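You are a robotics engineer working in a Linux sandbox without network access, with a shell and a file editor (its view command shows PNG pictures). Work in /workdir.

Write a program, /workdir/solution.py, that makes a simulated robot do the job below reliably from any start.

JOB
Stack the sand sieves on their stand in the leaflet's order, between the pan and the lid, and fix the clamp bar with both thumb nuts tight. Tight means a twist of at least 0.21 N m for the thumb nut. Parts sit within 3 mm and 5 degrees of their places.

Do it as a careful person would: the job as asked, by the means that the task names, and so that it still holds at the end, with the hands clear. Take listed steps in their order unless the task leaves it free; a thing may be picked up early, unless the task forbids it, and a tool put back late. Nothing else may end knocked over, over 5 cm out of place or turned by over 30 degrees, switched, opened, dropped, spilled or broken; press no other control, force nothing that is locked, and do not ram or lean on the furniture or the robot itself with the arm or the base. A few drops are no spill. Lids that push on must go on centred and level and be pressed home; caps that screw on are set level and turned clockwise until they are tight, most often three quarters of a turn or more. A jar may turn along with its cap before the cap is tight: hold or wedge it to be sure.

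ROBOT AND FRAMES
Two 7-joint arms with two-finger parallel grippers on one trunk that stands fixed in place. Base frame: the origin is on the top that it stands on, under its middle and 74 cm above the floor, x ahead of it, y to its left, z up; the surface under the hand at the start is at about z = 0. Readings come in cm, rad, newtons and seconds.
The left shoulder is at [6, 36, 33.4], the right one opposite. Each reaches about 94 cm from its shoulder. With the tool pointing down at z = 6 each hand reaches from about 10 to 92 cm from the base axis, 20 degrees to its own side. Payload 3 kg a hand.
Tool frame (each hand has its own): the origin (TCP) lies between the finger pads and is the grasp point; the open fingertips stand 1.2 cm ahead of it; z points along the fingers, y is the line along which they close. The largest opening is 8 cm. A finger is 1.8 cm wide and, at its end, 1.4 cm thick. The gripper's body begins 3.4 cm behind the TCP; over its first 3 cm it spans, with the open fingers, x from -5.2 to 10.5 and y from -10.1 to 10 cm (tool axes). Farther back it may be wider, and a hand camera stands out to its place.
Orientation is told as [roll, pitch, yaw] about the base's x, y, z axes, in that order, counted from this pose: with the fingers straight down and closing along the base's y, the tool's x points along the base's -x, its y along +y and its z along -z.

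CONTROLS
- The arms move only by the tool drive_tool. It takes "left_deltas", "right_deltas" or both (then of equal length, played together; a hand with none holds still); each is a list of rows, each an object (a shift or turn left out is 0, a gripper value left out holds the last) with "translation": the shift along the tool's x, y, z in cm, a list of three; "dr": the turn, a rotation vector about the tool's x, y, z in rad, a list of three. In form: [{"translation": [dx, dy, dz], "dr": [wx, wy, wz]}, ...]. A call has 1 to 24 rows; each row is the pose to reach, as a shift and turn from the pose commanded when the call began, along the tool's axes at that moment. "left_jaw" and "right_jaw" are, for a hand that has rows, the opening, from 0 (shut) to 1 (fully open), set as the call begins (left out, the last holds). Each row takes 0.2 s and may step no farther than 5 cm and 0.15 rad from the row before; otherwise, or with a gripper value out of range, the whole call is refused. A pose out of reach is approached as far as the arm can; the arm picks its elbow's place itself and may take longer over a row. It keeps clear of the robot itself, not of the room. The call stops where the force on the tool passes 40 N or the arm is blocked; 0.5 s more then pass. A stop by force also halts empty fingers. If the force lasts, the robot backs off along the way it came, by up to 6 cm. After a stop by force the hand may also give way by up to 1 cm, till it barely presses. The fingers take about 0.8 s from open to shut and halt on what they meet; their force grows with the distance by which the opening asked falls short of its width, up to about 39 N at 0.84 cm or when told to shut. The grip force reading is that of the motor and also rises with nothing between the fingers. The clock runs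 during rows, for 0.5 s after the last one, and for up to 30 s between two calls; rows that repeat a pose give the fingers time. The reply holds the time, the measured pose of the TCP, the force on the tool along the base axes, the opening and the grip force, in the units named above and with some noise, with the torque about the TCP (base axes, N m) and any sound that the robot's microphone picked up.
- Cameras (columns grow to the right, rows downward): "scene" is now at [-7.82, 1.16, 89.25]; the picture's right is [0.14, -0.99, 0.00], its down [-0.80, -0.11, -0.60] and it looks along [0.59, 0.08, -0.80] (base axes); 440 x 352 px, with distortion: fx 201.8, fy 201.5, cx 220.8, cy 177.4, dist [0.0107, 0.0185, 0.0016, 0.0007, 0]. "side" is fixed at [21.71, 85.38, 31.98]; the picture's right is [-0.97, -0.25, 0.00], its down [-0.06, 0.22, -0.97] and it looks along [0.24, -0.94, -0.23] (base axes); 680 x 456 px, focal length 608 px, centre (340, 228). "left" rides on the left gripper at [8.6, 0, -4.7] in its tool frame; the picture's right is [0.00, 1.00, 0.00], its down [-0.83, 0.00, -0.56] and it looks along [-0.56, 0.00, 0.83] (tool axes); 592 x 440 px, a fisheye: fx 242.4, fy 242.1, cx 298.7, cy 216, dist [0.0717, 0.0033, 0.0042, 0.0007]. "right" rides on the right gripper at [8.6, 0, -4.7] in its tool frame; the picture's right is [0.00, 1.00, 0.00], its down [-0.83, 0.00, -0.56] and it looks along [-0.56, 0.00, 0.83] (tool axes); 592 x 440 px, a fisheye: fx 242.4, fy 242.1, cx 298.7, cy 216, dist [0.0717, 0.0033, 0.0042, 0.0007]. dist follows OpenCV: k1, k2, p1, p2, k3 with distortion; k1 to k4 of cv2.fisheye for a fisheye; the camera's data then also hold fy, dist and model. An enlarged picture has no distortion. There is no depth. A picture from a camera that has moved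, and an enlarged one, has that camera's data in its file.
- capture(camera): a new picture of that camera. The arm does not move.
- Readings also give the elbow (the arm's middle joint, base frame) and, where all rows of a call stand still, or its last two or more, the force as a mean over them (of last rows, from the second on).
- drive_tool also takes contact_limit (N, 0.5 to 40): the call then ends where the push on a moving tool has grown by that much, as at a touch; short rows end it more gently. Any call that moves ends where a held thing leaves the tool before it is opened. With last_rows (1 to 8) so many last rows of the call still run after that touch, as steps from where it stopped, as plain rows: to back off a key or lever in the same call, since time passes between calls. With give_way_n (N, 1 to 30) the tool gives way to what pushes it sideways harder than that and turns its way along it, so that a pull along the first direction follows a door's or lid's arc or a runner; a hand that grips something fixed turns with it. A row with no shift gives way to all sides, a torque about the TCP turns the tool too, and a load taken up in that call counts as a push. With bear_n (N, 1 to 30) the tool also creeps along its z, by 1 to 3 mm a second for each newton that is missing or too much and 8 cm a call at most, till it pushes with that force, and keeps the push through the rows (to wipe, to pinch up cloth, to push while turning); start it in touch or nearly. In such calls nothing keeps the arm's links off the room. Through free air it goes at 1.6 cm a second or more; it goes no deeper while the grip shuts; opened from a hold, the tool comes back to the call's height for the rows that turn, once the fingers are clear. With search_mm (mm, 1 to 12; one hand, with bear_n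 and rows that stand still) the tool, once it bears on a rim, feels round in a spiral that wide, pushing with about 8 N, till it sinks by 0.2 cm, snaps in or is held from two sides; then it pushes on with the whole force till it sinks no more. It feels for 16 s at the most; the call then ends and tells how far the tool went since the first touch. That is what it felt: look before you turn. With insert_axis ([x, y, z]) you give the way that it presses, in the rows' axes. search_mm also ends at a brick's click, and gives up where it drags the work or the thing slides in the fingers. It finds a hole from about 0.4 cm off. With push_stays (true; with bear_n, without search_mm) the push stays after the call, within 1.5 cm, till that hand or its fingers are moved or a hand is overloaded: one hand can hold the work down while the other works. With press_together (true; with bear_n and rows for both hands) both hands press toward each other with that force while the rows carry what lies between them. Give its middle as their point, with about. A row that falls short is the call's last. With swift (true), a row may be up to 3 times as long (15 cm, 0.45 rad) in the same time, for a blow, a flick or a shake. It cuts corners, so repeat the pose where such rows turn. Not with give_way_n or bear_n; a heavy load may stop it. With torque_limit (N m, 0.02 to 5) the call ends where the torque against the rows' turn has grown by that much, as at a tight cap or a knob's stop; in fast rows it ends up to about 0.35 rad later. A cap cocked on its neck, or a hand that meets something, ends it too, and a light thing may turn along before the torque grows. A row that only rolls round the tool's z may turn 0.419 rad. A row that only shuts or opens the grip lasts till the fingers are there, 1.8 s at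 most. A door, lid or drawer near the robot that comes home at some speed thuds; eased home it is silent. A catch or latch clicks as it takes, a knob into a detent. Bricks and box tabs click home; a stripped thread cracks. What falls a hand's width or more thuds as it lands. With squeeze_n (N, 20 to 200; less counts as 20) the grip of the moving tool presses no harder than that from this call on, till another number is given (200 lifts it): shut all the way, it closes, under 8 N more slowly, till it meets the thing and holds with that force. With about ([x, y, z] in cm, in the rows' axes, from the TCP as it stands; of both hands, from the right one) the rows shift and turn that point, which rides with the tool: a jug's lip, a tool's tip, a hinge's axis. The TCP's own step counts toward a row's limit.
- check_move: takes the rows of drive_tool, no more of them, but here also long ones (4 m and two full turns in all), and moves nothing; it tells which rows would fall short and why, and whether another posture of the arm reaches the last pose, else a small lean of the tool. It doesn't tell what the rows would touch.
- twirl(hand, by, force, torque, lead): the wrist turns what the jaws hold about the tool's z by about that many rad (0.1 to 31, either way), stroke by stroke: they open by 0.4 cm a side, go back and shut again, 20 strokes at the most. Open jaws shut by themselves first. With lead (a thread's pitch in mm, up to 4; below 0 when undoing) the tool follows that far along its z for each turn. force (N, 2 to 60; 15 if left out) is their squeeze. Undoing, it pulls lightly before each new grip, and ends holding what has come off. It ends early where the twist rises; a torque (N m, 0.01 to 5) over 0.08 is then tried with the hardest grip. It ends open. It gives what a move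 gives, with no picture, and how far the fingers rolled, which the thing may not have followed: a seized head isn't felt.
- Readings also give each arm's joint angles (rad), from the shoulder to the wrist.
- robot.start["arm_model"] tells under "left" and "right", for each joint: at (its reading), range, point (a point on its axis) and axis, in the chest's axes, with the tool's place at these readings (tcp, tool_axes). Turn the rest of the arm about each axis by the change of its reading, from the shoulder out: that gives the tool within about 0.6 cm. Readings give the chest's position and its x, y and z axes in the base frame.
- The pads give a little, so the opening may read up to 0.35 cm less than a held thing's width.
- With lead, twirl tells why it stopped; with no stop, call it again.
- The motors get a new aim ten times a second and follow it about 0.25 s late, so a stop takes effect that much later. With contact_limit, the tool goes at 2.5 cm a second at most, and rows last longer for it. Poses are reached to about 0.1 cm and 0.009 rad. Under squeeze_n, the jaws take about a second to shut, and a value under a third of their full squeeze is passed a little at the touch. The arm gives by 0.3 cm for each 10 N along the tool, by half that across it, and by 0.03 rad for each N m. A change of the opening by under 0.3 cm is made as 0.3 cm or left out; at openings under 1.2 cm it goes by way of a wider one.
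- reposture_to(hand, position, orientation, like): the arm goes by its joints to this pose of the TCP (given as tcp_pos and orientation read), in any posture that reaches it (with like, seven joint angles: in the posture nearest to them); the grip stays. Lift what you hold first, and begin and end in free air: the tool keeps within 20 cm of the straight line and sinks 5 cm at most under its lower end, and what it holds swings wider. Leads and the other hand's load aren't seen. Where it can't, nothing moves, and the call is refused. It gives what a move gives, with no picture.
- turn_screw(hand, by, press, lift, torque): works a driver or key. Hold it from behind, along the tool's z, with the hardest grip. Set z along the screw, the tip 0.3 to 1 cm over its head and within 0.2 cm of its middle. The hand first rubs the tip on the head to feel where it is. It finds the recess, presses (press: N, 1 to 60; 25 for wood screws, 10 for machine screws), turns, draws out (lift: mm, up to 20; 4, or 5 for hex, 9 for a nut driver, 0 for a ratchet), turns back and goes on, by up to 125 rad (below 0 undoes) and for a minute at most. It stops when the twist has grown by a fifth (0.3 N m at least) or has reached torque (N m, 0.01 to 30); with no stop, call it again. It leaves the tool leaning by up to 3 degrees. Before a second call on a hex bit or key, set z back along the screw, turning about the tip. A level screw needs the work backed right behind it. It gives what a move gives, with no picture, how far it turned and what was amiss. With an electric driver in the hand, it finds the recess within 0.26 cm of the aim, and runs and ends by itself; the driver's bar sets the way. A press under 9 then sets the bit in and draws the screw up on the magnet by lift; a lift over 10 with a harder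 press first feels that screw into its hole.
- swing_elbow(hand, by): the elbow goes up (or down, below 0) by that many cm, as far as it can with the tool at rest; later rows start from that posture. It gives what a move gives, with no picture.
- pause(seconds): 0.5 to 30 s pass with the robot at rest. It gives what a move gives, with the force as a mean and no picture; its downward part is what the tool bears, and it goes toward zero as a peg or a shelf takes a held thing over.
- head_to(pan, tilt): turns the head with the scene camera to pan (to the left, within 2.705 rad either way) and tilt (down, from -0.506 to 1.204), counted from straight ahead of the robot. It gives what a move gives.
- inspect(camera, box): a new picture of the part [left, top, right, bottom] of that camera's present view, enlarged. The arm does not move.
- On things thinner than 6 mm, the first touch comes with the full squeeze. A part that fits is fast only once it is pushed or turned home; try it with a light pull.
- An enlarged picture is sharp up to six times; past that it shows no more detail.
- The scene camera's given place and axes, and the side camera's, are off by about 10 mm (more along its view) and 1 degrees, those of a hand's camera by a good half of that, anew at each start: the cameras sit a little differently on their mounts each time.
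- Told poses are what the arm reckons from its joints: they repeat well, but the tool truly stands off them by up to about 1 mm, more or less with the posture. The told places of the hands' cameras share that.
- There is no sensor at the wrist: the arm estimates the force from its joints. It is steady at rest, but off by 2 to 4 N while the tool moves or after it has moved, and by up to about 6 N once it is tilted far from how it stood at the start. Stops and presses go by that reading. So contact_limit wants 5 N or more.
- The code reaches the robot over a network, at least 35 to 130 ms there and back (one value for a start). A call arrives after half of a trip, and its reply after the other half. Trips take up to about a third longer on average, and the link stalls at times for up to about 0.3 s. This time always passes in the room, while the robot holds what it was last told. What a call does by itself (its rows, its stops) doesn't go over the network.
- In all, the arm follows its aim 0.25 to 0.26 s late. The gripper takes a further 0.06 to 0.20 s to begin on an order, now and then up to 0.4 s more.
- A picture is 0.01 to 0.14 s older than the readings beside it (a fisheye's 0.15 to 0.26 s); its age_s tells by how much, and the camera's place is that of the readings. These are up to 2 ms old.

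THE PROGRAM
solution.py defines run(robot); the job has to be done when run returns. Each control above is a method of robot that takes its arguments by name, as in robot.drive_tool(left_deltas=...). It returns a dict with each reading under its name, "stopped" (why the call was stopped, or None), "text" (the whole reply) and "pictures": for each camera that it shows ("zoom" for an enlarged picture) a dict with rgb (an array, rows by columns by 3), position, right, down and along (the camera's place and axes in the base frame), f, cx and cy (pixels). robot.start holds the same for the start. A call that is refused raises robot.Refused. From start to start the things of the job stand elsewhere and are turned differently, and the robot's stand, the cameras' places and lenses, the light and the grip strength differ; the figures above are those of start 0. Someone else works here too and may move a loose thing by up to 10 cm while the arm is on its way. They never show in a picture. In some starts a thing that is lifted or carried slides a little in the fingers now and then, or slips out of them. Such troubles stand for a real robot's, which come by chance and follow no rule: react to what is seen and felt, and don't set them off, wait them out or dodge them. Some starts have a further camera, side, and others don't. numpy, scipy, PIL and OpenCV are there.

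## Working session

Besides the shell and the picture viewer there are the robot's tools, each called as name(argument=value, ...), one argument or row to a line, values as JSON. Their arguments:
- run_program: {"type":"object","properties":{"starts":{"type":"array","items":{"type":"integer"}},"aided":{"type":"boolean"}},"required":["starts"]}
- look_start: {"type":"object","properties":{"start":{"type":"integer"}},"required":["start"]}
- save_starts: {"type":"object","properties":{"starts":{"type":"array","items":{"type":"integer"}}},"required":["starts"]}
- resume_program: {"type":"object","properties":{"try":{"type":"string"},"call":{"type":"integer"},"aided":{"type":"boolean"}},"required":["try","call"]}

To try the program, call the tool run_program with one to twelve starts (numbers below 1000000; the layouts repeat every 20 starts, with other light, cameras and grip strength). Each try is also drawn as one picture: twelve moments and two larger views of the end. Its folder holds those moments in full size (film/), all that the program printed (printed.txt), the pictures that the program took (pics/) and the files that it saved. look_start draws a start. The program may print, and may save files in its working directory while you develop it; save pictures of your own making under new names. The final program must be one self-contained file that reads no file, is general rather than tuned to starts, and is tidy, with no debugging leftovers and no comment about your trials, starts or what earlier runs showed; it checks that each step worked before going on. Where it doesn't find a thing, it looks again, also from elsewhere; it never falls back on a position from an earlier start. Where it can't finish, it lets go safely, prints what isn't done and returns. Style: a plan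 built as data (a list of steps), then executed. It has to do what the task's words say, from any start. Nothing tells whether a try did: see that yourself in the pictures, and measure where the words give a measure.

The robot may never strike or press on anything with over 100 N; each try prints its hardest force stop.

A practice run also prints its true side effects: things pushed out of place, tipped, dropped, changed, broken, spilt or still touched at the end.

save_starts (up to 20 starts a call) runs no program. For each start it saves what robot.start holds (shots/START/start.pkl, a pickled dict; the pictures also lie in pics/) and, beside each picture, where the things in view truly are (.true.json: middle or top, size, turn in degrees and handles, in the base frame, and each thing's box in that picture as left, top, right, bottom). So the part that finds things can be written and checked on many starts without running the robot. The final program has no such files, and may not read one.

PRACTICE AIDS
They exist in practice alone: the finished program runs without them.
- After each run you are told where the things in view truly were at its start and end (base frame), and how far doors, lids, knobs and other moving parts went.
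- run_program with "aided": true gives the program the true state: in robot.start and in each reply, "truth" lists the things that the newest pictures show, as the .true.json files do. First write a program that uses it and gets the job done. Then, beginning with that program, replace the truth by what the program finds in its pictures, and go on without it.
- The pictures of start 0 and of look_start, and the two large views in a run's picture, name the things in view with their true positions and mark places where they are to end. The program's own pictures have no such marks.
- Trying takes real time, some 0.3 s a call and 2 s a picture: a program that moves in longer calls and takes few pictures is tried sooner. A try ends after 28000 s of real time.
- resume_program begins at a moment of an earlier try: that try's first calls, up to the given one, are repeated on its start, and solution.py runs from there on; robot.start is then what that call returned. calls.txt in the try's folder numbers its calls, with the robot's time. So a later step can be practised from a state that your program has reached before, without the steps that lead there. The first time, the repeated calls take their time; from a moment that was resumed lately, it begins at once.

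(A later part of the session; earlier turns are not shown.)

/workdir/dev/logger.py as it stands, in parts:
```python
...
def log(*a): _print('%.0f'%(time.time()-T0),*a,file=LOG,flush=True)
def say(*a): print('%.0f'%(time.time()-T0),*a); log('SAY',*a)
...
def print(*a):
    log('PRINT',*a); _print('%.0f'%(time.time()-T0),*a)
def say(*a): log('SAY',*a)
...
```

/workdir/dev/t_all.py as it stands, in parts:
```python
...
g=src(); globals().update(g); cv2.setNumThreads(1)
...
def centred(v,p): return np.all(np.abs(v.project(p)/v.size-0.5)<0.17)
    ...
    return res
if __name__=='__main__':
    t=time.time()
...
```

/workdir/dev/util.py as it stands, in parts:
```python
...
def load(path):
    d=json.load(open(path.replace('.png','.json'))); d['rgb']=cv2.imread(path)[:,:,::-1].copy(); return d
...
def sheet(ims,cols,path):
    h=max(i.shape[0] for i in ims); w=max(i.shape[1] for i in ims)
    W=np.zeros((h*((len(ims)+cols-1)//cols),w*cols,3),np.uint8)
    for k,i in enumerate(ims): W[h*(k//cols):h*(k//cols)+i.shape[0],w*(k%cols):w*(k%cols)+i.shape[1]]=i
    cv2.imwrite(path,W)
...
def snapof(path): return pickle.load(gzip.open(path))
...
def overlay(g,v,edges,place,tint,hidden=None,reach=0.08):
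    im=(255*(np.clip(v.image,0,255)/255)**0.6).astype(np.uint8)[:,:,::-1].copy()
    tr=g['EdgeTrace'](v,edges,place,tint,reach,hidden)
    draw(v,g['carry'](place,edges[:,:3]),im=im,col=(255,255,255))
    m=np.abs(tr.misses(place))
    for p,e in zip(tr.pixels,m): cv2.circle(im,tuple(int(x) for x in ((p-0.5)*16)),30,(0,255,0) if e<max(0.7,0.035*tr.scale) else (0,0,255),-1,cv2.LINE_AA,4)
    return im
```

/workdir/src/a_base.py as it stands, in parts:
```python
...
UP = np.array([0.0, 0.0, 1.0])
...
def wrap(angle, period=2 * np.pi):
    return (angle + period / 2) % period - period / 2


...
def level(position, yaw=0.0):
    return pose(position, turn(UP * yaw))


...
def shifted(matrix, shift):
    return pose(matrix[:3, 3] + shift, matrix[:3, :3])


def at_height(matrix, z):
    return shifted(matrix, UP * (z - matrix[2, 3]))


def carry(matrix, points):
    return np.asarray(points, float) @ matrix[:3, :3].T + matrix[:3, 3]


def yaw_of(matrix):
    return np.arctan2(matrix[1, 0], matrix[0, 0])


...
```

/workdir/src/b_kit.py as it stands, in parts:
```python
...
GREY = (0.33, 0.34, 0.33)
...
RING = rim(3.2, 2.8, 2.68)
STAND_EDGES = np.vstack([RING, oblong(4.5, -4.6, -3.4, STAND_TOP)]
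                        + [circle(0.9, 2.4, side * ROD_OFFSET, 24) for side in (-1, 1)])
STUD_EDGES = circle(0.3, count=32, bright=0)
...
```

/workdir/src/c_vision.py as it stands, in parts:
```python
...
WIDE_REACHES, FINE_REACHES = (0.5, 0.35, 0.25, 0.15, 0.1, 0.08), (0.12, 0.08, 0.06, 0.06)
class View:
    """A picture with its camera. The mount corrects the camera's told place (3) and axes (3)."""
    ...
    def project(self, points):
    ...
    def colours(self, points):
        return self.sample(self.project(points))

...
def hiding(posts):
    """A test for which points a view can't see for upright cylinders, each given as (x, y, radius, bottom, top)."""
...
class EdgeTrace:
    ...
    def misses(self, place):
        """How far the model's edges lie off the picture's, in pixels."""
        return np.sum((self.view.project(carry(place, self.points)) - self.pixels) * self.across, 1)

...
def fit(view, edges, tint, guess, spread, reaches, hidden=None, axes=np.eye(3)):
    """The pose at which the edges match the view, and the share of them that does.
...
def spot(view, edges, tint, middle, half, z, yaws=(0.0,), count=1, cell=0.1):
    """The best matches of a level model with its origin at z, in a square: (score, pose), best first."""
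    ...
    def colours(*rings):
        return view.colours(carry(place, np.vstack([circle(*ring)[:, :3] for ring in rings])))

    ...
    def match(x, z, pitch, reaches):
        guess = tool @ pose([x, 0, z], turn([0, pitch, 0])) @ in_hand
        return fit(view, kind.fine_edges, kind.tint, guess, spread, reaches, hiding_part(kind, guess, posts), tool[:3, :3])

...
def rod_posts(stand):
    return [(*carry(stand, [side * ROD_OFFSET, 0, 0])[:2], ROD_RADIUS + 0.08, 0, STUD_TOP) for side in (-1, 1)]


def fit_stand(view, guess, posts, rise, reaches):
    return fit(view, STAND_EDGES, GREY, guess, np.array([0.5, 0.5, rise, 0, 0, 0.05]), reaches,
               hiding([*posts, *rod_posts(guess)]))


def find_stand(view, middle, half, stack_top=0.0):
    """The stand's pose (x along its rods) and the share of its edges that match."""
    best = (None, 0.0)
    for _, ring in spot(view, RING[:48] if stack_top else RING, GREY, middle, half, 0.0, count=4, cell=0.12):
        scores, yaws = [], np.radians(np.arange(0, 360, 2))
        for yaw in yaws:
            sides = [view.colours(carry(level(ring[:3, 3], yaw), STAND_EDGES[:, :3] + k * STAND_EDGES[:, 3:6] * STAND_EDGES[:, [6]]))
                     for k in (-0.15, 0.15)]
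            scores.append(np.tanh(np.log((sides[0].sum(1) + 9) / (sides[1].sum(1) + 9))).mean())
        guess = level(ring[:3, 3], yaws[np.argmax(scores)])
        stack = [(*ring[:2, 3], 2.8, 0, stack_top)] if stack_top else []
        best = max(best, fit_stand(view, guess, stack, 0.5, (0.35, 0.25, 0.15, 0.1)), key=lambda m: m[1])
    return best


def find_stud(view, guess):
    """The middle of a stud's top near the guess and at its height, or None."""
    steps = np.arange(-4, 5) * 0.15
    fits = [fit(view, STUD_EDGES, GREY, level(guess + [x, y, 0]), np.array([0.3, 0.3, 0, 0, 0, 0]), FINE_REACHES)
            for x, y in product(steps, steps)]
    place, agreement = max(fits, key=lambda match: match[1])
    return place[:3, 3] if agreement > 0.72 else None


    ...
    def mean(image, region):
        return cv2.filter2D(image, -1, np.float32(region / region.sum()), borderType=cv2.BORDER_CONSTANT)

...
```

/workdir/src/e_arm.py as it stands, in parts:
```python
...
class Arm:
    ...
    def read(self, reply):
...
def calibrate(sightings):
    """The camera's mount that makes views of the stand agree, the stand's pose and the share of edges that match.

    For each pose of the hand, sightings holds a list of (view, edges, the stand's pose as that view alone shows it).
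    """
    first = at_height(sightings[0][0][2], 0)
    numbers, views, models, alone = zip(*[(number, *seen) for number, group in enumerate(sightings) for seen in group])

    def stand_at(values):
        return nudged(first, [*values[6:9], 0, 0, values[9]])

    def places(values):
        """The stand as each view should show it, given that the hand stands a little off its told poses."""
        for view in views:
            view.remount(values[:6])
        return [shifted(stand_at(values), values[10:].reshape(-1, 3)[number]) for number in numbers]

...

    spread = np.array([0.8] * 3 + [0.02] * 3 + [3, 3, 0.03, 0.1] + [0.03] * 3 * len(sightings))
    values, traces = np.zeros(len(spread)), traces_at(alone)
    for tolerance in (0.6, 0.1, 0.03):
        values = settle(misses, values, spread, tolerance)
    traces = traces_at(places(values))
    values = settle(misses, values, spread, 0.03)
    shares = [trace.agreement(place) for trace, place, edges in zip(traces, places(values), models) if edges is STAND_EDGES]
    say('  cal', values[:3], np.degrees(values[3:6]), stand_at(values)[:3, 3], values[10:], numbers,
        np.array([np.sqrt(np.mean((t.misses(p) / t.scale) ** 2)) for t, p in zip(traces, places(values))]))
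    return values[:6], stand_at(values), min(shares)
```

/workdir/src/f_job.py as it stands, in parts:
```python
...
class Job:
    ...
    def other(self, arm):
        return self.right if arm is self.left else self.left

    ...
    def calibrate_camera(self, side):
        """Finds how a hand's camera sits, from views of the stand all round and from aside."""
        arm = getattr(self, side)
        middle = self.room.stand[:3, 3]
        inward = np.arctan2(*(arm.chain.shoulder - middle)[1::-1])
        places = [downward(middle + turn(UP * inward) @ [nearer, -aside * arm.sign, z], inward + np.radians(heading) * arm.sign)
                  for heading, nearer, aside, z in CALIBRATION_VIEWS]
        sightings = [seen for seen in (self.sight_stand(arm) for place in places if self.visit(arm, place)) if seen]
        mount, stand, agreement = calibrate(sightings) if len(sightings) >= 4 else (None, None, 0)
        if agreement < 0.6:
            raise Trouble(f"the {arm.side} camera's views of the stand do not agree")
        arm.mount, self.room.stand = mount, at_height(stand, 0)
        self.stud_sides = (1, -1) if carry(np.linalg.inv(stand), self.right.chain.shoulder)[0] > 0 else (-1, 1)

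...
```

```bash
cd /workdir; for s in 13 0 6 15; do echo == $s; grep -A7 "SAY   cal" runs/032_start$s/log.txt | grep -v "^[0-9]* [0-9]* [a-z]" | cut -c1-260; done
```

```text
== 13
93 SAY   cal [0.07 0.22 1.46] [0.26 0.3  0.36] [24.99 -7.3   0.  ] [ 0.   -0.01 -0.01 -0.   -0.    0.01 -0.01  0.01  0.01  0.02  0.   -0.01] (0, 0, 0, 1, 1, 2, 2, 2, 3, 3, 3) [0.02 0.01 0.04 0.03  nan 0.01 0.04 0.03 0.02 0.01 0.03]
93 PRINT Trouble in 'calibrate the left hand's camera': the left camera's views of the stand do not agree
--
232 SAY   cal [0.03 0.21 1.45] [0.25 0.48 0.22] [25.01 -7.29  0.  ] [-0.01 -0.01  0.01  0.   -0.    0.03 -0.    0.02 -0.01  0.01 -0.01 -0.03] (0, 0, 1, 1, 2, 2, 2, 3, 3, 3) [0.02 0.01 0.02 0.03 0.01 0.02 0.02 0.02 0.02 0.01]
232 SNAP 4 call 112
232 STEP 4 calibrate the right hand's camera
--
296 SAY   cal [-0.45 -0.02 -0.4 ] [-0.51 -0.25 -0.58] [25.   -7.24 -0.  ] [ 0.01  0.01  0.01  0.02  0.02 -0.07 -0.03  0.01 -0.02 -0.01 -0.04  0.02  0.02  0.01  0.03 -0.01 -0.01  0.03] (0, 0, 0, 1, 1, 1, 2, 2, 2, 3, 3, 3, 4, 4, 4, 5, 5, 5) [0.02 0.01 0.02 0.02 
296 SNAP 5 call 147
296 STEP 5 set the pan on the stand
304 SAY   find pan 0.75
== 0
85 SAY   cal [-3.59 -0.76  0.04] [ 0.88  1.94 -1.08] [34.49  4.72  0.  ] [-0.07 -0.02  0.05 -0.01  0.01 -0.    0.04  0.04 -0.02 -0.01  0.02 -0.    0.01 -0.03 -0.01  0.03 -0.02 -0.01] (0, 0, 0, 1, 1, 1, 2, 2, 3, 3, 3, 4, 4, 4, 5, 5, 5) [0.03 0.02 0.   0.04  nan
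85 PRINT Trouble in 'calibrate the left hand's camera': the left camera's views of the stand do not agree
--
155 SAY   cal [-3.14 -0.98 -0.07] [0.88 0.86 0.55] [34.81  4.7   0.  ] [-0.05 -0.03  0.03 -0.02  0.02 -0.02  0.03  0.01 -0.   -0.    0.05  0.    0.04 -0.04 -0.01  0.   -0.01 -0.  ] (0, 0, 0, 1, 1, 1, 2, 2, 2, 3, 3, 4, 4, 4, 5, 5, 5) [0.03 0.02 0.   0.05  nan  
155 PRINT Trouble in 'calibrate the left hand's camera': the left camera's views of the stand do not agree
--
221 SAY   cal [-0.22  0.34  0.88] [1.   1.04 0.36] [34.85  1.32  0.  ] [-0.    0.   -0.01  0.04 -0.02 -0.04 -0.03  0.   -0.01 -0.02  0.01  0.05 -0.    0.01 -0.    0.01 -0.    0.01] (0, 0, 0, 1, 1, 1, 2, 2, 2, 3, 3, 4, 4, 4, 5, 5, 5) [0.02 0.01 0.02 0.02 0.01 0
221 SNAP 4 call 119
221 STEP 4 calibrate the right hand's camera
--
282 SAY   cal [-0.21  0.48 -0.16] [ 1.02  0.04 -0.53] [34.73  1.35 -0.  ] [ 0.01 -0.01  0.    0.03  0.04 -0.06 -0.03  0.01 -0.05 -0.   -0.04  0.05 -0.01 -0.    0.02  0.   -0.    0.03] (0, 0, 0, 1, 1, 1, 2, 2, 2, 3, 3, 4, 4, 4, 5, 5, 5) [0.02 0.01 0.01 0.01 0.0
282 SNAP 5 call 152
282 STEP 5 set the pan on the stand
292 SAY   find pan 0.79
== 6
102 SAY   cal [-0.47  0.39 -1.01] [ 0.23 -0.64  0.4 ] [36.63  0.96 -0.  ] [ 0.01  0.    0.02  0.02 -0.02 -0.07  0.01  0.01  0.07 -0.03  0.    0.01 -0.01 -0.    0.   -0.    0.01 -0.03] (0, 0, 0, 1, 1, 1, 2, 2, 2, 3, 3, 3, 4, 4, 4, 5, 5, 5) [0.02 0.01 0.04 0.02 
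102 SNAP 4 call 43
102 STEP 4 calibrate the right hand's camera
--
157 SAY   cal [-0.26 -0.04  1.23] [ 0.32 -0.12 -0.64] [36.56  0.93  0.  ] [ 0.03  0.01 -0.04 -0.03  0.01 -0.   -0.   -0.02  0.03  0.   -0.01  0.01  0.    0.    0.  ] (0, 0, 0, 1, 1, 1, 2, 2, 2, 3, 3, 3, 4, 4, 4) [0.02 0.01 0.02 0.02 0.04 0.03 0.01 0.01 0.02 0.
157 SNAP 5 call 72
157 STEP 5 set the pan on the stand
165 SAY   find pan 0.78
== 15
102 SAY   cal [-1.   -0.29  0.8 ] [-0.21 -0.6  -0.29] [32.8  -2.61  0.  ] [ 0.02  0.01 -0.02  0.03 -0.02 -0.04 -0.    0.01  0.07 -0.03  0.    0.03  0.   -0.01 -0.01 -0.02  0.01 -0.02] (0, 0, 0, 1, 1, 1, 2, 2, 2, 3, 3, 3, 4, 4, 4, 5, 5, 5) [0.02 0.01 0.02 0.02 
102 SNAP 4 call 43
102 STEP 4 calibrate the right hand's camera
--
167 SAY   cal [0.29 0.19 0.35] [ 0.12 -0.1  -0.02] [32.85 -2.66  0.  ] [ 0.01  0.    0.01  0.03  0.03 -0.05 -0.03  0.01 -0.03 -0.01 -0.04  0.03  0.01  0.    0.02 -0.01 -0.01  0.02] (0, 0, 0, 1, 1, 1, 2, 2, 2, 3, 3, 3, 4, 4, 4, 5, 5, 5) [0.02 0.01 0.01 0.02 0.0
167 SNAP 5 call 74
167 STEP 5 set the pan on the stand
176 SAY   find pan 0.86
```

View /workdir/runs/032_start13/film.png

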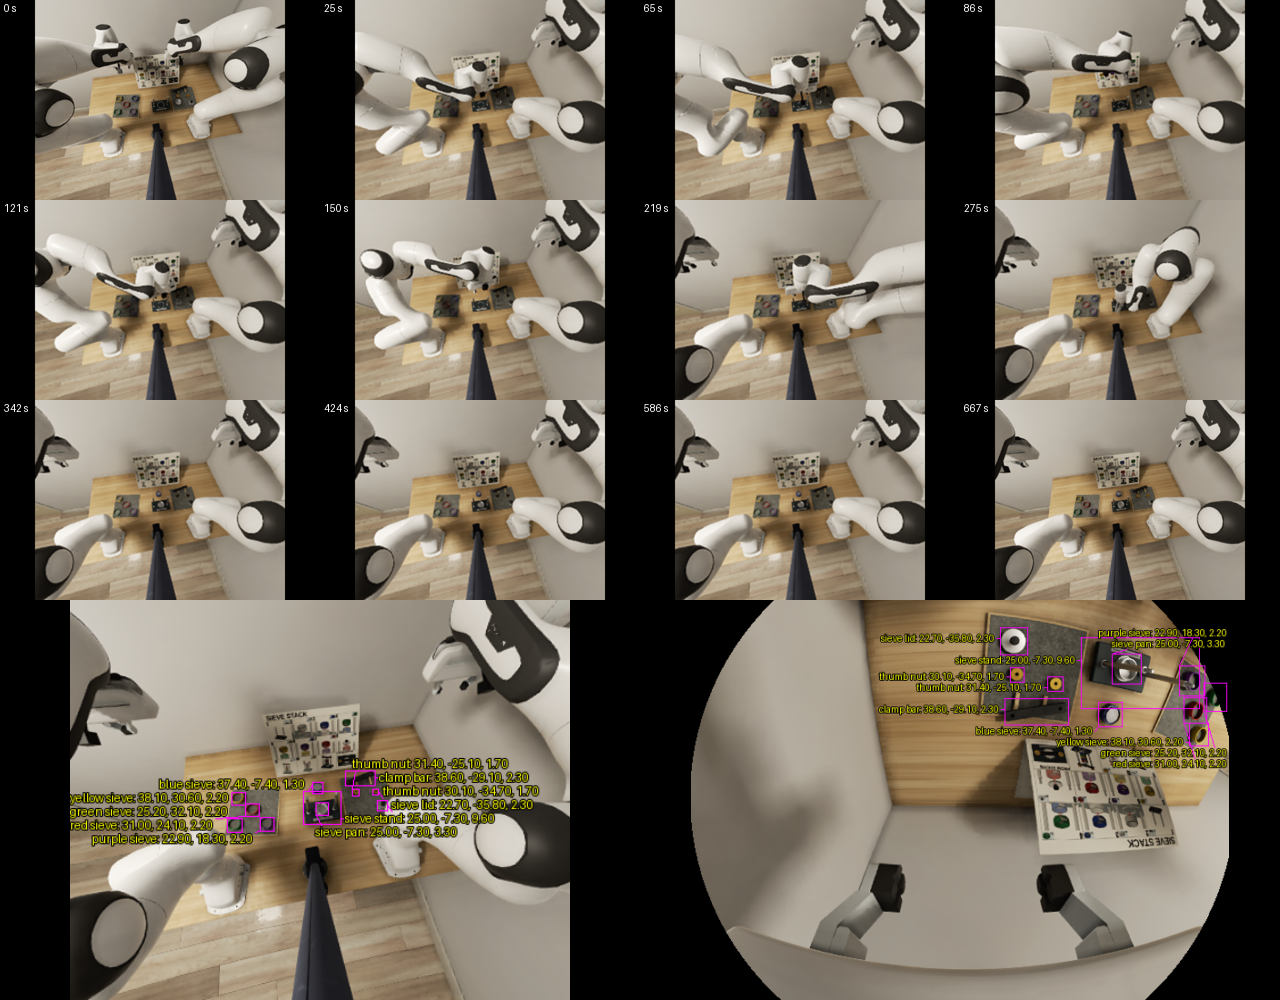

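```bash
cd /workdir/dev && python3 mkall.py /workdir/runs/032_* && cat > t_cal2.py <<'E'
from t_all import *
run=sys.argv[1]; step=int(sys.argv[2]); ims=[]
for i,o in enumerate(S):
    if not o['run'].endswith(run) or o['step']!=step or o['whole']: continue
    v=View(load(o['pic'])); st=o['stand']; mid=carry(st,2*UP); wide=v.size[0]/v.focal[0]
    if 10<wide*np.linalg.norm(mid-v.camera[:3,3]) and centred(v,mid):
        stand,a=find_stand(v,st[:2,3],3); print(i,o['pic'][-12:],o['tool'][:3,3],'stand',(stand-st)[:3,3],'%.1f'%np.degrees(wrap(yaw_of(stand)-yaw_of(st))),'%.2f'%a)
        im=overlay(g,v,STAND_EDGES,stand,GREY,hiding(rod_posts(stand))); ims.append(cv2.resize(im,None,fx=400/max(im.shape),fy=400/max(im.shape),interpolation=cv2.INTER_AREA))
sheet(ims[:12],4,'/workdir/view/m.png')
E
python3 t_cal2.py start13 3; python3 t_cal2.py start0 3
```

```text
1542
749 021_zoom.png [24.94 -6.47 24.04] stand [0.81 0.45 1.21] 0.0 0.93
752 030_zoom.png [36.68 -3.41 26.96] stand [-0.59  0.71  1.35] 179.9 0.65
755 036_zoom.png [24.91 -6.44 33.04] stand [-0.78  0.55  1.25] -0.0 0.99
758 042_zoom.png [24.91 -6.47 23.96] stand [-0.73 -0.61  1.21] 0.0 0.99
761 048_zoom.png [24.92 -6.45 23.96] stand [ 0.59 -0.73  1.17] 88.4 0.57
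763 058_zoom.png [21.89 -6.34 30.  ] stand [-0.93 -0.29  1.2 ] 0.1 0.97
764 059_zoom.png [21.89 -6.34 30.  ] stand [-0.93 -0.3   1.16] 0.1 0.97
765 066_zoom.png [24.08 -7.56 24.06] stand [0.8  0.44 1.22] 0.0 0.94
768 074_zoom.png [35.92 -4.83 27.05] stand [-0.54  0.75  1.37] -144.1 0.52
769 080_zoom.png [24.04 -7.58 33.08] stand [-0.76  0.57  1.22] -0.0 0.99
772 086_zoom.png [24.08 -7.57 23.98] stand [-0.72 -0.59  1.17] 0.0 0.97
775 092_zoom.png [24.08 -7.57 24.01] stand [ 0.59 -0.7   1.11] 96.8 0.54
777 099_zoom.png [21.08 -7.57 29.97] stand [-0.91 -0.28  1.18] 0.0 0.97
778 100_zoom.png [21.08 -7.57 29.97] stand [-0.92 -0.28  1.18] 0.0 0.97
779 104_zoom.png [24.06 -7.61 24.  ] stand [0.81 0.45 1.19] 0.0 0.94
782 112_zoom.png [35.93 -4.82 27.02] stand [-0.57  0.76  1.37] -143.7 0.52
785 120_zoom.png [24.09 -7.55 33.04] stand [-0.76  0.56  1.2 ] -0.0 0.99
788 126_zoom.png [24.14 -7.56 24.05] stand [-0.73 -0.61  1.18] 0.0 0.98
791 134_zoom.png [24.11 -7.59 24.03] stand [ 0.59 -0.7   1.07] 95.4 0.54
4 019_zoom.png [35.03  1.61 24.02] stand [0.16 0.44 0.85] -0.2 0.82
7 025_zoom.png [27.3  10.81 30.01] stand [-0.59  0.05  1.04] 0.2 0.79
10 031_zoom.png [45.53  7.86 26.97] stand [-0.48  0.11  1.11] -0.5 0.85
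13 036_zoom.png [34.99  1.6  33.07] stand [-0.48 -0.21  0.85] -0.1 0.96
16 042_zoom.png [35.08  1.63 23.98] stand [-0.07 -0.48  0.75] -0.3 0.98
19 048_zoom.png [35.03  1.64 24.  ] stand [ 0.47 -0.08  0.78] -0.0 0.90
23 058_zoom.png [32.15  2.21 29.99] stand [-0.37 -0.38  0.87] -0.1 0.96
24 059_zoom.png [32.15  2.21 29.99] stand [-0.38 -0.37  0.9 ] -0.1 0.94
25 063_zoom.png [34.43  0.91 23.98] stand [0.16 0.43 0.88] -0.2 0.89
28 069_zoom.png [26.91 10.24 29.97] stand [-0.55  0.07  1.06] 0.2 0.79
31 075_zoom.png [45.1   6.95 27.  ] stand [-0.46  0.11  1.08] -0.5 0.91
34 080_zoom.png [34.45  0.91 32.96] stand [-0.46 -0.23  0.84] -0.1 0.98
37 086_zoom.png [34.51  0.98 23.98] stand [-0.08 -0.48  0.77] -0.3 0.97
40 092_zoom.png [34.47  0.96 23.99] stand [ 0.48 -0.12  0.87] 0.0 0.92
44 102_zoom.png [31.55  1.4  29.99] stand [-0.31 -0.38  0.87] -0.0 0.96
45 103_zoom.png [31.55  1.4  29.99] stand [-0.32 -0.37  0.89] -0.1 0.94
46 107_zoom.png [34.53  0.99 23.95] stand [0.19 0.44 0.86] -0.2 0.84
49 113_zoom.png [27.   10.29 30.  ] stand [-0.54  0.06  1.06] 0.2 0.81
52 118_zoom.png [45.18  7.   27.  ] stand [-0.47  0.14  1.07] -0.5 0.91
55 124_zoom.png [34.5   0.96 32.99] stand [-0.47 -0.22  0.8 ] -0.1 0.98
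58 129_zoom.png [34.54  0.96 23.96] stand [-0.09 -0.46  0.8 ] -0.3 0.97
61 138_zoom.png [34.5   0.97 24.01] stand [ 0.5  -0.11  0.86] 0.0 0.91
```

View /workdir/view/m.png

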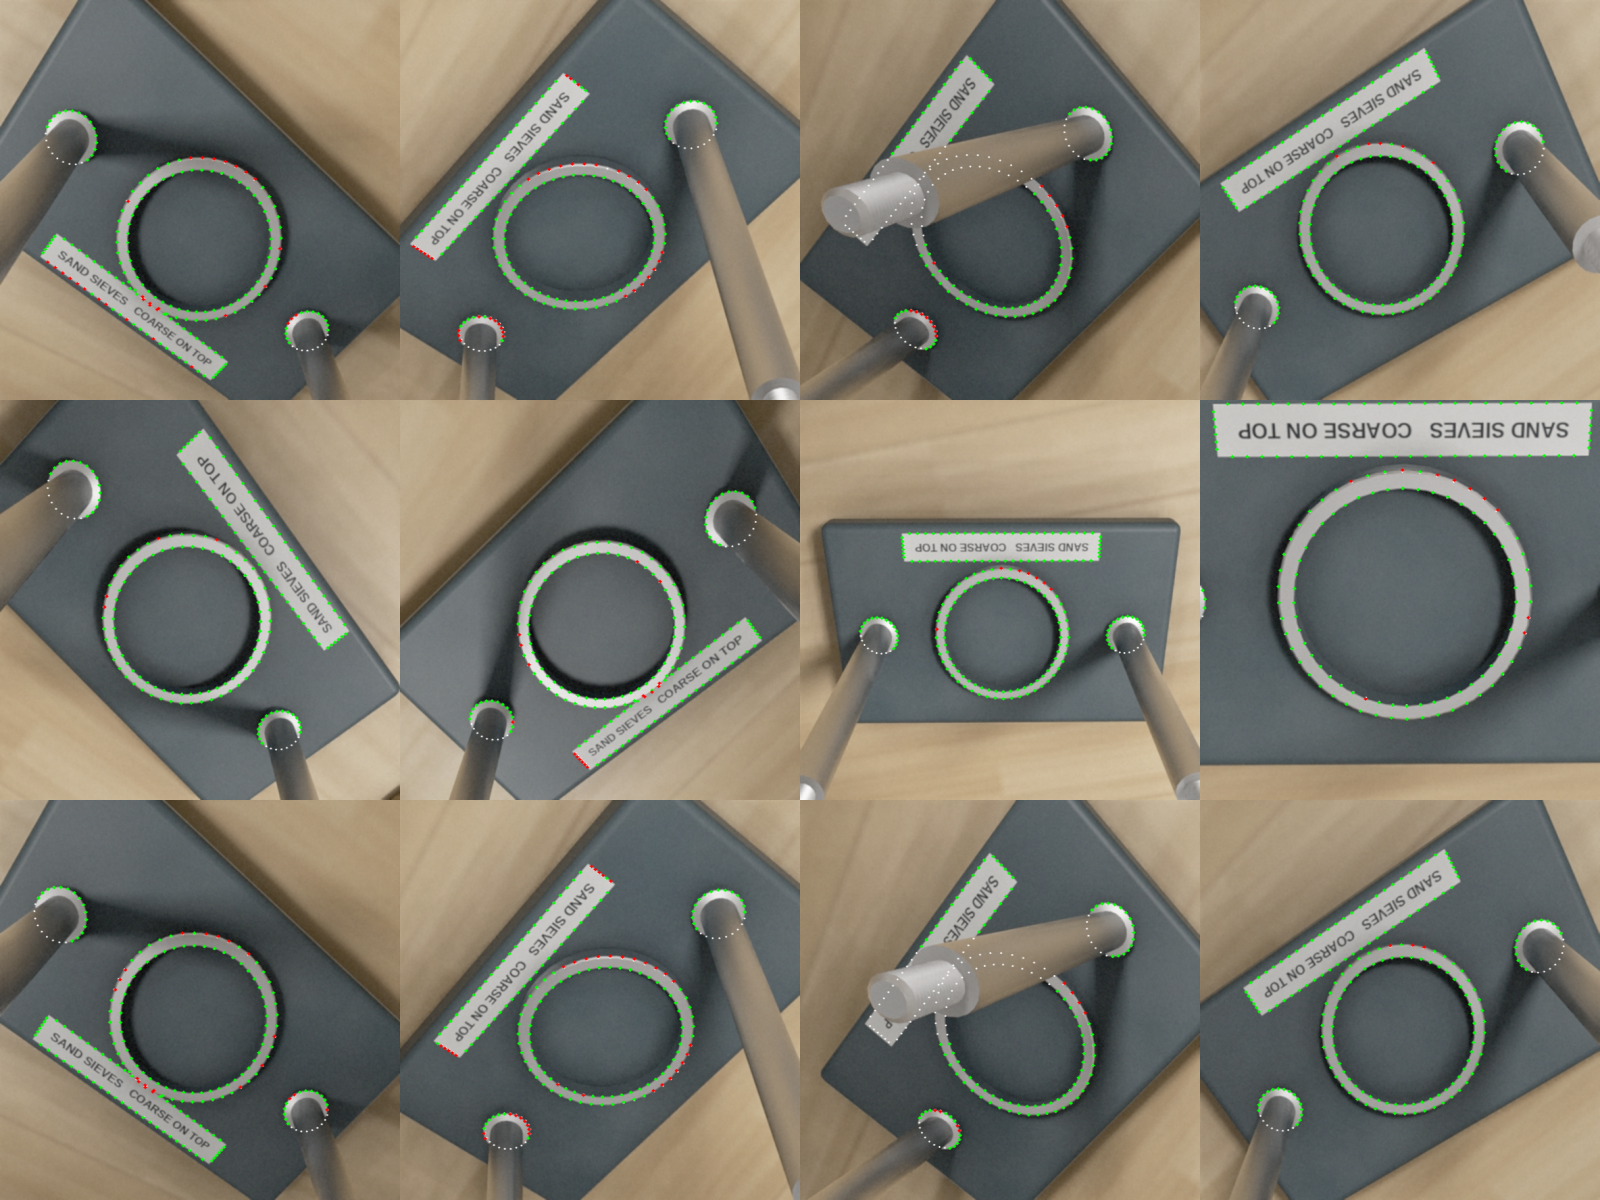

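```bash
cd /workdir/dev && cat > t_cal3.py <<'E'
from t_all import *
def replay(run,step,verbose=False):
    O=[o for o in S if o['run'].endswith(run) and o['step']==step]
    st=snapof(O[0]['run']+f'/snap_{step}.pkl.gz')['room'][1]
    groups=[]; cur=None; last=None
    for o in O:
        if o['whole']: break
        if last is None or np.abs(o['tool']-last).max()>0.02: groups.append([])
        groups[-1].append(o); last=o['tool']
    sightings=[]
    for G in groups:
        v=View(load(G[0]['pic'])); stand,a=find_stand(v,st[:2,3],3)
        if verbose: print(G[0]['pic'][-12:],(stand-st)[:3,3],'%.1f'%np.degrees(wrap(yaw_of(stand)-yaw_of(st))),'%.2f'%a)
        if a<0.6: continue
        seen=[(v,STAND_EDGES,stand)]
        for o in G[1:]:
            v=View(load(o['pic'])); gs=[carry(stand,[side*6,0,19.2]) for side in(-1,1)]
            k=np.argmin([np.linalg.norm(v.project(x)/v.size-0.5) for x in gs]); side=(-1,1)[k]; guess=gs[k]
            stud=find_stud(v,guess)
            if verbose: print('   ',o['pic'][-12:],side,None if stud is None else stud-guess)
            if stud is not None: seen.append((v,STUD_EDGES+[side*6,0,19.2,0,0,0,0,0],shifted(stand,stud-guess)))
        sightings.append(seen)
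    return sightings
if __name__=='__main__':
    g['say']=print
    sg=replay(sys.argv[1],int(sys.argv[2]),True); print(calibrate(sg)[2])
E
python3 t_cal3.py start0 3
```

```text
019_zoom.png [-0.04  0.09  0.8 ] -179.9 0.69
    020_zoom.png -1 [ 0.51  0.07 -0.  ]
    021_zoom.png 1 [ 0.43 -0.18 -0.  ]
025_zoom.png [-0.8  -0.3   1.04] 0.6 0.81
    026_zoom.png -1 [-0.1   0.56 -0.  ]
    027_zoom.png 1 [0.05 0.44 0.  ]
031_zoom.png [-0.68 -0.24  1.11] -0.0 0.85
    032_zoom.png -1 [ 0.14  0.56 -0.  ]
    033_zoom.png 1 None
036_zoom.png [-0.69 -0.56  0.85] 0.3 0.96
    037_zoom.png -1 [-0.1   0.39 -0.  ]
    038_zoom.png 1 [-0.02  0.42  0.  ]
042_zoom.png [-0.28 -0.83  0.75] 0.2 0.98
    043_zoom.png -1 [-0.5  -0.07 -0.  ]
    044_zoom.png 1 [-0.47  0.09  0.  ]
048_zoom.png [ 0.26 -0.43  0.78] 0.4 0.91
    049_zoom.png -1 [-0.06 -0.41 -0.  ]
    050_zoom.png 1 [ 0.07 -0.39 -0.  ]
  cal [-3.59 -0.76  0.04] [ 0.88  1.94 -1.08] [34.49  4.72  0.  ] [-0.07 -0.02  0.05 -0.01  0.01 -0.    0.04  0.04 -0.02 -0.01  0.02 -0.    0.01 -0.03 -0.01  0.03 -0.02 -0.01] (0, 0, 0, 1, 1, 1, 2, 2, 3, 3, 3, 4, 4, 4, 5, 5, 5) [0.03 0.02 0.   0.04  nan  nan 0.04  nan 0.06  nan  nan 0.04  nan  nan 0.05  nan  nan]
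0.016574585635359115
numpy/_core/fromnumeric.py:3860: RuntimeWarning: Mean of empty slice.
  return _methods._mean(a, axis=axis, dtype=dtype,
numpy/_core/_methods.py:144: RuntimeWarning: invalid value encountered in scalar divide
  ret = ret.dtype.type(ret / rcount)
```

```bash
cd /workdir && python3 - <<'E'
p='src/c_vision.py'; s=open(p).read()
a=s.index('def find_stand('); b=s.index('def find_stud(')
s=s[:a]+'''def find_stand(view, middle, half, stack_top=0.0):
    """The stand's pose (x along its rods) and the share of its edges that match."""
    def contrast(place):
        sides = [view.colours(carry(place, STAND_EDGES[:, :3] + k * STAND_EDGES[:, 3:6] * STAND_EDGES[:, [6]]))
                 for k in (-0.15, 0.15)]
        return np.tanh(np.log((sides[0].sum(1) + 9) / (sides[1].sum(1) + 9))).mean()

    fits = []
    for _, ring in spot(view, RING[:48] if stack_top else RING, GREY, middle, half, 0.0, count=4, cell=0.12):
        stack = [(*ring[:2, 3], 2.8, 0, stack_top)] if stack_top else []
        ring = fit(view, RING, GREY, ring, np.array([0.5, 0.5, 0.01 if stack else 1, 0, 0, 0]), WIDE_REACHES, hiding(stack))[0]
        guess = max((level(ring[:3, 3], yaw) for yaw in np.radians(np.arange(0, 360, 2))), key=contrast)
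        fits += [fit_stand(view, guess @ level((0, 0, 0), half_turn), stack, 0.5, WIDE_REACHES[1:]) for half_turn in (0, np.pi)]
    return max(fits, key=lambda match: match[1])


'''+s[b:]
open(p,'w').write(s)
p='src/e_arm.py'; s=open(p).read()
s=s.replace('''    first = at_height(sightings[0][0][2], 0)
''','''    def like(group):
        return [other for other in sightings if abs(wrap(yaw_of(other[0][2]) - yaw_of(group[0][2]))) < 0.1]

    sightings = max(map(like, sightings), key=len, default=[])
    if len(sightings) < 4:
        return None, None, 0
    first = at_height(sightings[0][0][2], 0)
''')
s=s.replace('''    say('  cal', values[:3], np.degrees(values[3:6]), stand_at(values)[:3, 3], values[10:], numbers,
        np.array([np.sqrt(np.mean((t.misses(p) / t.scale) ** 2)) for t, p in zip(traces, places(values))]))
''','''    say('  cal', values[:3], np.degrees(values[3:6]), stand_at(values)[:3, 3], np.abs(values[10:]).max(), numbers, np.array(shares))
''')
open(p,'w').write(s)
p='src/f_job.py'; s=open(p).read()
s=s.replace("calibrate(sightings) if len(sightings) >= 4 else (None, None, 0)","calibrate(sightings)")
open(p,'w').write(s)
E
cd dev; cat > t_cal4.py <<'E'
from t_cal3 import *
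def one2(a):
    out=[]; g['say']=lambda *x:out.extend(x); t=time.time()
    sg=replay(*a); calibrate(sg); return a,len(sg),out,time.time()-t
if __name__=='__main__':
    with Pool(2) as P:
        for a,n,out,t in P.imap(one2,[(r,s) for r in sorted({o['run'][-8:] for o in S}) for s in(3,4)]): print(a,n,*out,'%.0fs'%t)
E
python3 t_cal4.py | cut -c1-220
cd ..; for k in "1:lid does not sit" "8:fell short" "11:bar does not sit" "15:force on the tool" "13:was blocked"; do s=${k%%:*}; echo "== $k"; grep -B9 "PRINT.*${k#*:}" runs/032_start$s/log.txt | head -10 | cut -c1-300; done
```

```text
('2_start0', 3) 6   cal [-0.23  0.34  0.88] [0.98 1.07 0.34] [34.83  1.31  0.  ] 0.057360852963170395 (0, 0, 0, 1, 1, 1, 2, 2, 3, 3, 3, 4, 4, 4, 5, 5, 5) [0.91 0.96 0.99 1.   0.94 0.96] 8s
('2_start0', 4) 6   cal [-0.21  0.48 -0.16] [ 1.02  0.03 -0.53] [34.73  1.35 -0.  ] 0.06188288184086279 (0, 0, 0, 1, 1, 1, 2, 2, 2, 3, 3, 4, 4, 4, 5, 5, 5) [0.92 0.96 0.86 0.98 0.99 0.94] 7s
('2_start1', 3) 5   cal [-0.14  0.03 -0.49] [-0.61  0.72  0.01] [24.19 -8.74 -0.  ] 0.04848766948490809 (0, 0, 0, 1, 1, 1, 2, 2, 3, 3, 3, 4, 4, 4) [0.84 0.86 0.97 0.94 0.91] 6s
('2_start1', 4) 6   cal [-0.49  0.09 -0.41] [ 0.03 -0.3  -0.09] [24.27 -8.77 -0.  ] 0.050166104562142516 (0, 0, 0, 1, 1, 1, 2, 2, 2, 3, 3, 4, 4, 4, 5, 5, 5) [0.94 0.86 0.95 1.   0.96 0.93] 8s
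('2_start6', 3) 6   cal [-0.46  0.4  -1.03] [ 0.23 -0.66  0.47] [36.63  0.95 -0.  ] 0.05668183496526003 (0, 0, 0, 1, 1, 1, 2, 2, 2, 3, 3, 3, 4, 4, 4, 5, 5, 5) [0.94 0.93 0.86 0.99 0.99 0.97] 8s
('2_start6', 4) 6   cal [-0.27 -0.04  1.24] [ 0.32 -0.11 -0.65] [36.57  0.92  0.  ] 0.05682604058493036 (0, 1, 1, 1, 2, 2, 2, 3, 3, 3, 4, 4, 4, 5, 5, 5) [0.97 0.94 0.92 0.98 0.89 0.82] 7s
('2_start8', 3) 6   cal [ 0.13  0.1  -0.13] [ 0.48 -0.24  0.26] [30.12  4.15 -0.  ] 0.03797236253628563 (0, 0, 0, 1, 1, 1, 2, 2, 2, 3, 3, 3, 4, 4, 5, 5, 5) [0.95 0.82 0.83 0.95 0.99 0.98] 8s
('2_start8', 4) 6   cal [-0.01 -0.32 -0.39] [-0.03 -0.37  0.09] [30.06  4.15 -0.  ] 0.05710699899100027 (0, 0, 0, 1, 1, 1, 2, 2, 2, 3, 3, 3, 4, 4, 4, 5, 5, 5) [0.93 0.88 0.89 1.   0.94 0.93] 8s
('_start10', 3) 6   cal [0.3  0.05 0.12] [ 0.16 -0.12  0.43] [24.68  1.26  0.  ] 0.03433747388157424 (0, 0, 0, 1, 1, 1, 2, 2, 2, 3, 3, 3, 4, 4, 4, 5, 5, 5) [0.98 0.92 0.94 0.98 0.88 0.96] 7s
('_start10', 4) 6   cal [-0.45 -0.43  0.12] [-0.38 -0.05  0.06] [24.64  1.24  0.  ] 0.05443700131425187 (0, 0, 0, 1, 1, 1, 2, 2, 2, 3, 3, 3, 4, 4, 4, 5, 5, 5) [0.97 0.82 0.87 0.94 0.91 0.95] 7s
('_start11', 3) 6   cal [-0.63  0.09  0.23] [-0.24  0.47  0.1 ] [32.67 -0.97  0.  ] 0.06354890288241877 (0, 0, 0, 1, 1, 1, 2, 2, 2, 3, 3, 3, 4, 4, 4, 5, 5, 5) [0.88 0.94 0.83 0.99 0.95 0.96] 7s
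('_start11', 4) 6   cal [0.74 0.03 0.85] [ 0.61 -0.41 -0.04] [32.7  -0.97  0.  ] 0.0512504837515866 (0, 0, 0, 1, 1, 1, 2, 2, 2, 3, 3, 3, 4, 4, 4, 5, 5, 5) [0.9  0.89 0.9  0.99 0.98 0.95] 7s
('_start12', 3) 6   cal [ 0.39 -0.09 -1.32] [0.37 0.51 0.53] [33.67  1.74 -0.  ] 0.04108716408031551 (0, 0, 0, 1, 1, 1, 2, 2, 2, 3, 3, 3, 4, 4, 4, 5, 5, 5) [0.88 0.96 0.82 0.99 0.98 0.94] 8s
('_start12', 4) 6   cal [ 0.22 -0.01  0.56] [ 0.3  -0.47  0.06] [33.68  1.69  0.  ] 0.05668051517049262 (0, 0, 0, 1, 1, 1, 2, 2, 2, 3, 3, 4, 4, 4, 5, 5, 5) [0.92 0.97 0.86 0.98 0.95 0.92] 8s
('_start13', 3) 5   cal [0.02 0.22 1.49] [0.27 0.44 0.28] [25.  -7.3  0. ] 0.032083137345849916 (0, 0, 0, 1, 1, 2, 2, 2, 3, 3, 3, 4) [0.94 0.95 1.   0.99 0.99] 5s
('_start13', 4) 6   cal [-0.46 -0.02 -0.4 ] [-0.51 -0.24 -0.58] [25.   -7.24 -0.  ] 0.06649251865061881 (0, 0, 0, 1, 1, 1, 2, 2, 2, 3, 3, 3, 4, 4, 4, 5, 5, 5) [0.9  0.97 0.92 0.99 0.96 0.89] 7s
('_start14', 3) 6   cal [-0.09 -0.67 -0.38] [ 0.21 -0.41  0.02] [37.42  2.7   0.  ] 0.04735935797562361 (0, 0, 0, 1, 1, 1, 2, 2, 2, 3, 3, 3, 4, 4, 4, 5, 5, 5) [0.88 0.96 0.89 0.99 0.94 0.96] 7s
('_start14', 4) 6   cal [ 0.48 -0.13 -0.21] [ 0.39 -0.31 -0.45] [37.41  2.72  0.  ] 0.04818203672350534 (0, 0, 0, 1, 1, 1, 2, 2, 2, 3, 3, 3, 4, 4, 4, 5, 5, 5) [0.94 0.92 0.84 0.99 0.96 0.91] 7s
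('_start15', 3) 6   cal [-1.   -0.29  0.78] [-0.22 -0.62 -0.22] [32.8  -2.62  0.  ] 0.035171141145041 (0, 0, 0, 1, 1, 1, 2, 2, 2, 3, 3, 3, 4, 4, 4, 5, 5, 5) [0.9  0.9  0.8  1.   0.95 0.89] 7s
('_start15', 4) 6   cal [0.29 0.19 0.35] [ 0.12 -0.1  -0.01] [32.85 -2.66  0.  ] 0.04753392056117346 (0, 0, 0, 1, 1, 1, 2, 2, 2, 3, 3, 3, 4, 4, 4, 5, 5, 5) [0.94 0.97 0.84 0.99 0.88 0.81] 7s
== 1:lid does not sit
759 SAY   homed [ 0.04 -0.    0.84]
763 387 drive_tool {'right_deltas': ([0.01, 0.0, 1.24], [0.0, 0.0, 0.0], 7), 'contact_limit': 7} -> t517.8 p[24.22, -8.87, 16.39] o[-0.005, -0.011, 0.536] q[ 0.43 -0.41  0.67  2.94  0.45  0.57  0.14] F[0.8, 1.9, 3.3] T[-0.13, 0.09, -0.01] w1.87 g21.2 ['stops so far: 1', "stopped in row 7 (right hand
763 SAY   touch [-0.04 -0.01 -0.05] [0.8 1.9 3.3]
765 388 drive_tool {'right_deltas': ([0, 0, 0], [0], 4), 'right_jaw': 0.4} -> t519.4 p[24.22, -8.87, 16.39] o[-0.005, -0.011, 0.536] q[ 0.43 -0.41  0.67  2.94  0.45  0.57  0.14] F[0.8, 1.7, 2.2] T[-0.14, 0.12, -0.02] w3.17 g0.0 ['stops so far: 1']
767 389 drive_tool {'right_deltas': ([-0.05, -0.02, -5.0], [0.0, 0.0, 0.0], 2), 'contact_limit': 10} -> t521.9 p[24.2, -8.91, 21.39] o[-0.005, -0.011, 0.538] q[ 0.47 -0.59  0.6   2.9   0.44  0.79  0.13] F[1.9, 2.1, 0.7] T[-0.1, 0.38, -0.09] w3.17 g0.1 ['stops so far: 1']
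768 390 pause {'seconds': 0.5} ->  ['stops so far: 1']
769 391 inspect {'camera': 'right', 'box': [239, 181, 381, 295]} ->  
769 SAY   find lid 0.57
769 SAY   after lid [-0.21 -0.17  0.16] 0.5
769 PRINT Trouble in 'put on the lid': the lid does not sit square on the stand
== 8:fell short
511 262 inspect {'camera': 'left', 'box': [289, 1, 343, 54]} ->  
511 SAY   find thumb nut 0.00
512 263 inspect {'camera': 'left', 'box': [293, 69, 343, 119]} ->  
513 SAY   find thumb nut 0.00
514 264 inspect {'camera': 'left', 'box': [288, 52, 339, 103]} ->  
514 SAY   find thumb nut 0.00
518 265 reposture_to {'hand': 'left', 'position': [43.71, 24.17, 17.16], 'orientation': [-0.34, -0.3, 0.04], 'like': [-0.44, -0.27, 0.85, 2.81, 1.39, 0.38, -0.86]} -> t339.6 p[43.76, 24.16, 17.17] o[-0.347, -0.293, 0.038] q[-0.39 -0.25  0.8   2.81  1.37  0.37 -0.86] F[0.0, -1.2, -0.9] T[0.02, 0.04, 
520 266 reposture_to {'hand': 'left', 'position': [27.19, 28.49, 7.7], 'orientation': [0.0, 0.0, 0.18], 'like': [-0.55, 0.25, 1.13, 2.81, 2.33, -0.32, -1.61]} -> t341.8 p[27.22, 28.54, 7.72] o[0.002, -0.005, 0.176] q[-0.54  0.24  1.13  2.81  2.33 -0.31 -1.6 ] F[1.5, -0.9, -0.1] T[0.12, 0.13, 0.07] w
521 267 drive_tool {'left_deltas': ([2.91, 1.66, 1.4], [0.0, 0.0, 0.0], 2)} -> t342.9 p[24.46, 29.45, 6.51] o[-0.002, -0.003, 0.178] q[-0.39  0.18  1.04  2.92  2.26 -0.2  -1.46] F[-0.2, -1.4, 0.0] T[0.18, -0.08, 0.13] w7.32 g0.1 ["left hand out of reach, approached as far as the arm can: row 2 (row 
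521 PRINT Trouble in 'stack the leaflet's sieve no. 4': the left arm fell short of [24.  29.6  6.3]
== 11:bar does not sit
777 SAY   homed [-0.03 -0.    2.67]
785 420 drive_tool {'right_deltas': ([-0.05, -0.0, 3.07], [0.0, 0.0, 0.0], 16), 'contact_limit': 7} -> t531.8 p[32.84, -0.9, 17.84] o[-0.001, 0.012, 1.372] q[ 0.47 -0.05  0.45  2.58  0.03  0.62 -0.47] F[1.5, -0.1, 0.7] T[-0.11, 0.18, 0.08] w2.37 g25.1 ["stopped in row 16 (right hand): the force on t
785 SAY   touch [0.05 0.05 0.06] [ 1.5 -0.1  0.7]
788 421 drive_tool {'right_deltas': ([0, 0, 0], [0], 4), 'right_jaw': 0.45} -> t533.4 p[32.84, -0.9, 17.84] o[-0.001, 0.012, 1.372] q[ 0.47 -0.05  0.45  2.58  0.03  0.62 -0.47] F[1.1, -0.4, 0.3] T[-0.03, 0.14, 0.07] w3.57 g0.1 []
790 422 drive_tool {'right_deltas': ([0.06, -0.0, -5.0], [0.0, 0.0, 0.0], 2), 'contact_limit': 10} -> t536.0 p[32.8, -0.97, 22.86] o[-0.001, 0.012, 1.372] q[ 0.48 -0.17  0.44  2.54  0.1   0.77 -0.52] F[0.5, 1.4, 0.1] T[-0.19, 0.1, -0.1] w3.57 g0.1 []
791 423 pause {'seconds': 0.5} ->  []
794 424 inspect {'camera': 'right', 'box': [217, 52, 342, 347]} ->  
794 SAY   find clamp bar 0.95
794 SAY   after clamp bar [0.07 0.01 0.22] 1.4
794 PRINT Trouble in 'lay the clamp bar over the studs': the clamp bar does not sit square on the stand
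== 15:force on the tool
207 89 reposture_to {'hand': 'right', 'position': [31.74, -24.15, 11.23], 'orientation': [-0.27, -0.11, 1.72], 'like': [0.77, -0.09, -0.73, 2.92, -2.04, -0.08, 0.38]} -> t112.7 p[31.73, -24.18, 11.23] o[-0.262, -0.105, 1.719] q[ 0.72 -0.09 -0.69  2.93 -1.97 -0.08  0.3 ] F[0.7, 0.4, 2.0] T[0.2, 0.21,
208 90 reposture_to {'hand': 'right', 'position': [29.97, -21.65, 10.5], 'orientation': [0.0, 0.0, 3.14], 'like': [1.24, 0.24, -0.82, 2.58, -2.72, -0.44, 0.05]} -> t114.5 p[29.97, -21.64, 10.47] o[0.0, -0.002, -3.14] q[ 1.24  0.24 -0.82  2.57 -2.72 -0.44  0.04] F[0.8, 0.0, 2.1] T[0.32, -0.01, -0.08]
209 91 drive_tool {'right_deltas': ([0, 0, 0], [0], 1), 'right_jaw': 0.91} -> t115.6 p[29.97, -21.65, 10.47] o[0.0, -0.002, 3.142] q[ 1.24  0.24 -0.82  2.57 -2.72 -0.44  0.04] F[0.9, 0.2, 2.2] T[0.3, 0.01, -0.07] w7.29 g0.1 []
210 92 pause {'seconds': 0.5} ->  []
211 93 inspect {'camera': 'right', 'box': [221, 148, 367, 276]} ->  
211 SAY   find pan 0.78
212 94 check_move {'right_deltas': ([0.11, -0.07, 7.32], [0.0, 0.0, -0.0], 3)} ->  ['every row is in reach']
212 95 drive_tool {'right_deltas': ([0.11, -0.07, 0.0], [0.0, 0.0, -0.0], 1)} -> t118.0 p[30.07, -21.56, 10.46] o[0.0, -0.002, 3.142] q[ 1.24  0.24 -0.82  2.57 -2.72 -0.44  0.04] F[2.2, -1.6, 1.1] T[0.26, -0.01, 0.0] w7.29 g0.1 []
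215 96 drive_tool {'right_deltas': ([0.0, -0.0, 7.32], [0.0, 0.0, 0.0], 3), 'contact_limit': 10} -> t121.4 p[30.08, -21.55, 4.5] o[0.004, -0.002, 3.142] q[ 0.9   0.38 -0.53  2.58 -2.45 -0.29 -0.27] F[0.9, 0.9, 2.4] T[0.27, -0.01, 0.02] w7.29 g0.0 ["stopped in row 3 (right hand): the force on the too
215 PRINT Trouble in 'set the pan on the stand': the right hand stopped at [ 30.1 -21.6   4.5]: stopped in row 3 (right hand): the force on the tool changed by as much as was asked; the commanded pose now lies on the row's line, as far along as the tool got
== 13:was blocked
312 SAY   find lid 0.66
317 157 inspect {'camera': 'right', 'box': [226, 118, 367, 178]} ->  
318 SAY   find clamp bar 0.97
319 158 inspect {'camera': 'right', 'box': [303, 69, 353, 118]} ->  
319 SAY   find thumb nut 0.88
320 159 inspect {'camera': 'right', 'box': [222, 57, 272, 107]} ->  
320 SAY   find thumb nut 0.94
323 160 reposture_to {'hand': 'right', 'position': [47.21, -28.44, 24.03], 'orientation': [-0.8, 0.14, 1.09], 'like': [-0.61, -0.55, 0.9, 2.84, -1.0, 0.25, 0.1]} -> t210.4 p[47.23, -28.42, 24.03] o[-0.806, 0.14, 1.086] q[-0.61 -0.55  0.9   2.84 -1.    0.25  0.11] F[-2.4, -1.6, 0.0] T[0.05, -0.06, 0.
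325 161 reposture_to {'hand': 'right', 'position': [25.01, -23.85, 10.5], 'orientation': [0.0, 0.0, 2.44], 'like': [-1.23, -0.4, 1.54, 2.85, -2.19, -0.5, 0.11]} -> t212.0 p[42.15, -22.86, 16.52] o[-0.567, 0.29, 1.686] q[-0.84 -0.48  1.16  2.83 -1.49 -0.05  0.12] F[-1.5, -1.4, -0.8] T[0.22, 0.09, 0.0
325 PRINT Trouble in 'set the pan on the stand': the right arm stopped at [ 42.2 -22.9  16.5]: stopped (right hand): the arm was blocked (arm near the robot's body); the commanded pose is now the measured one
```

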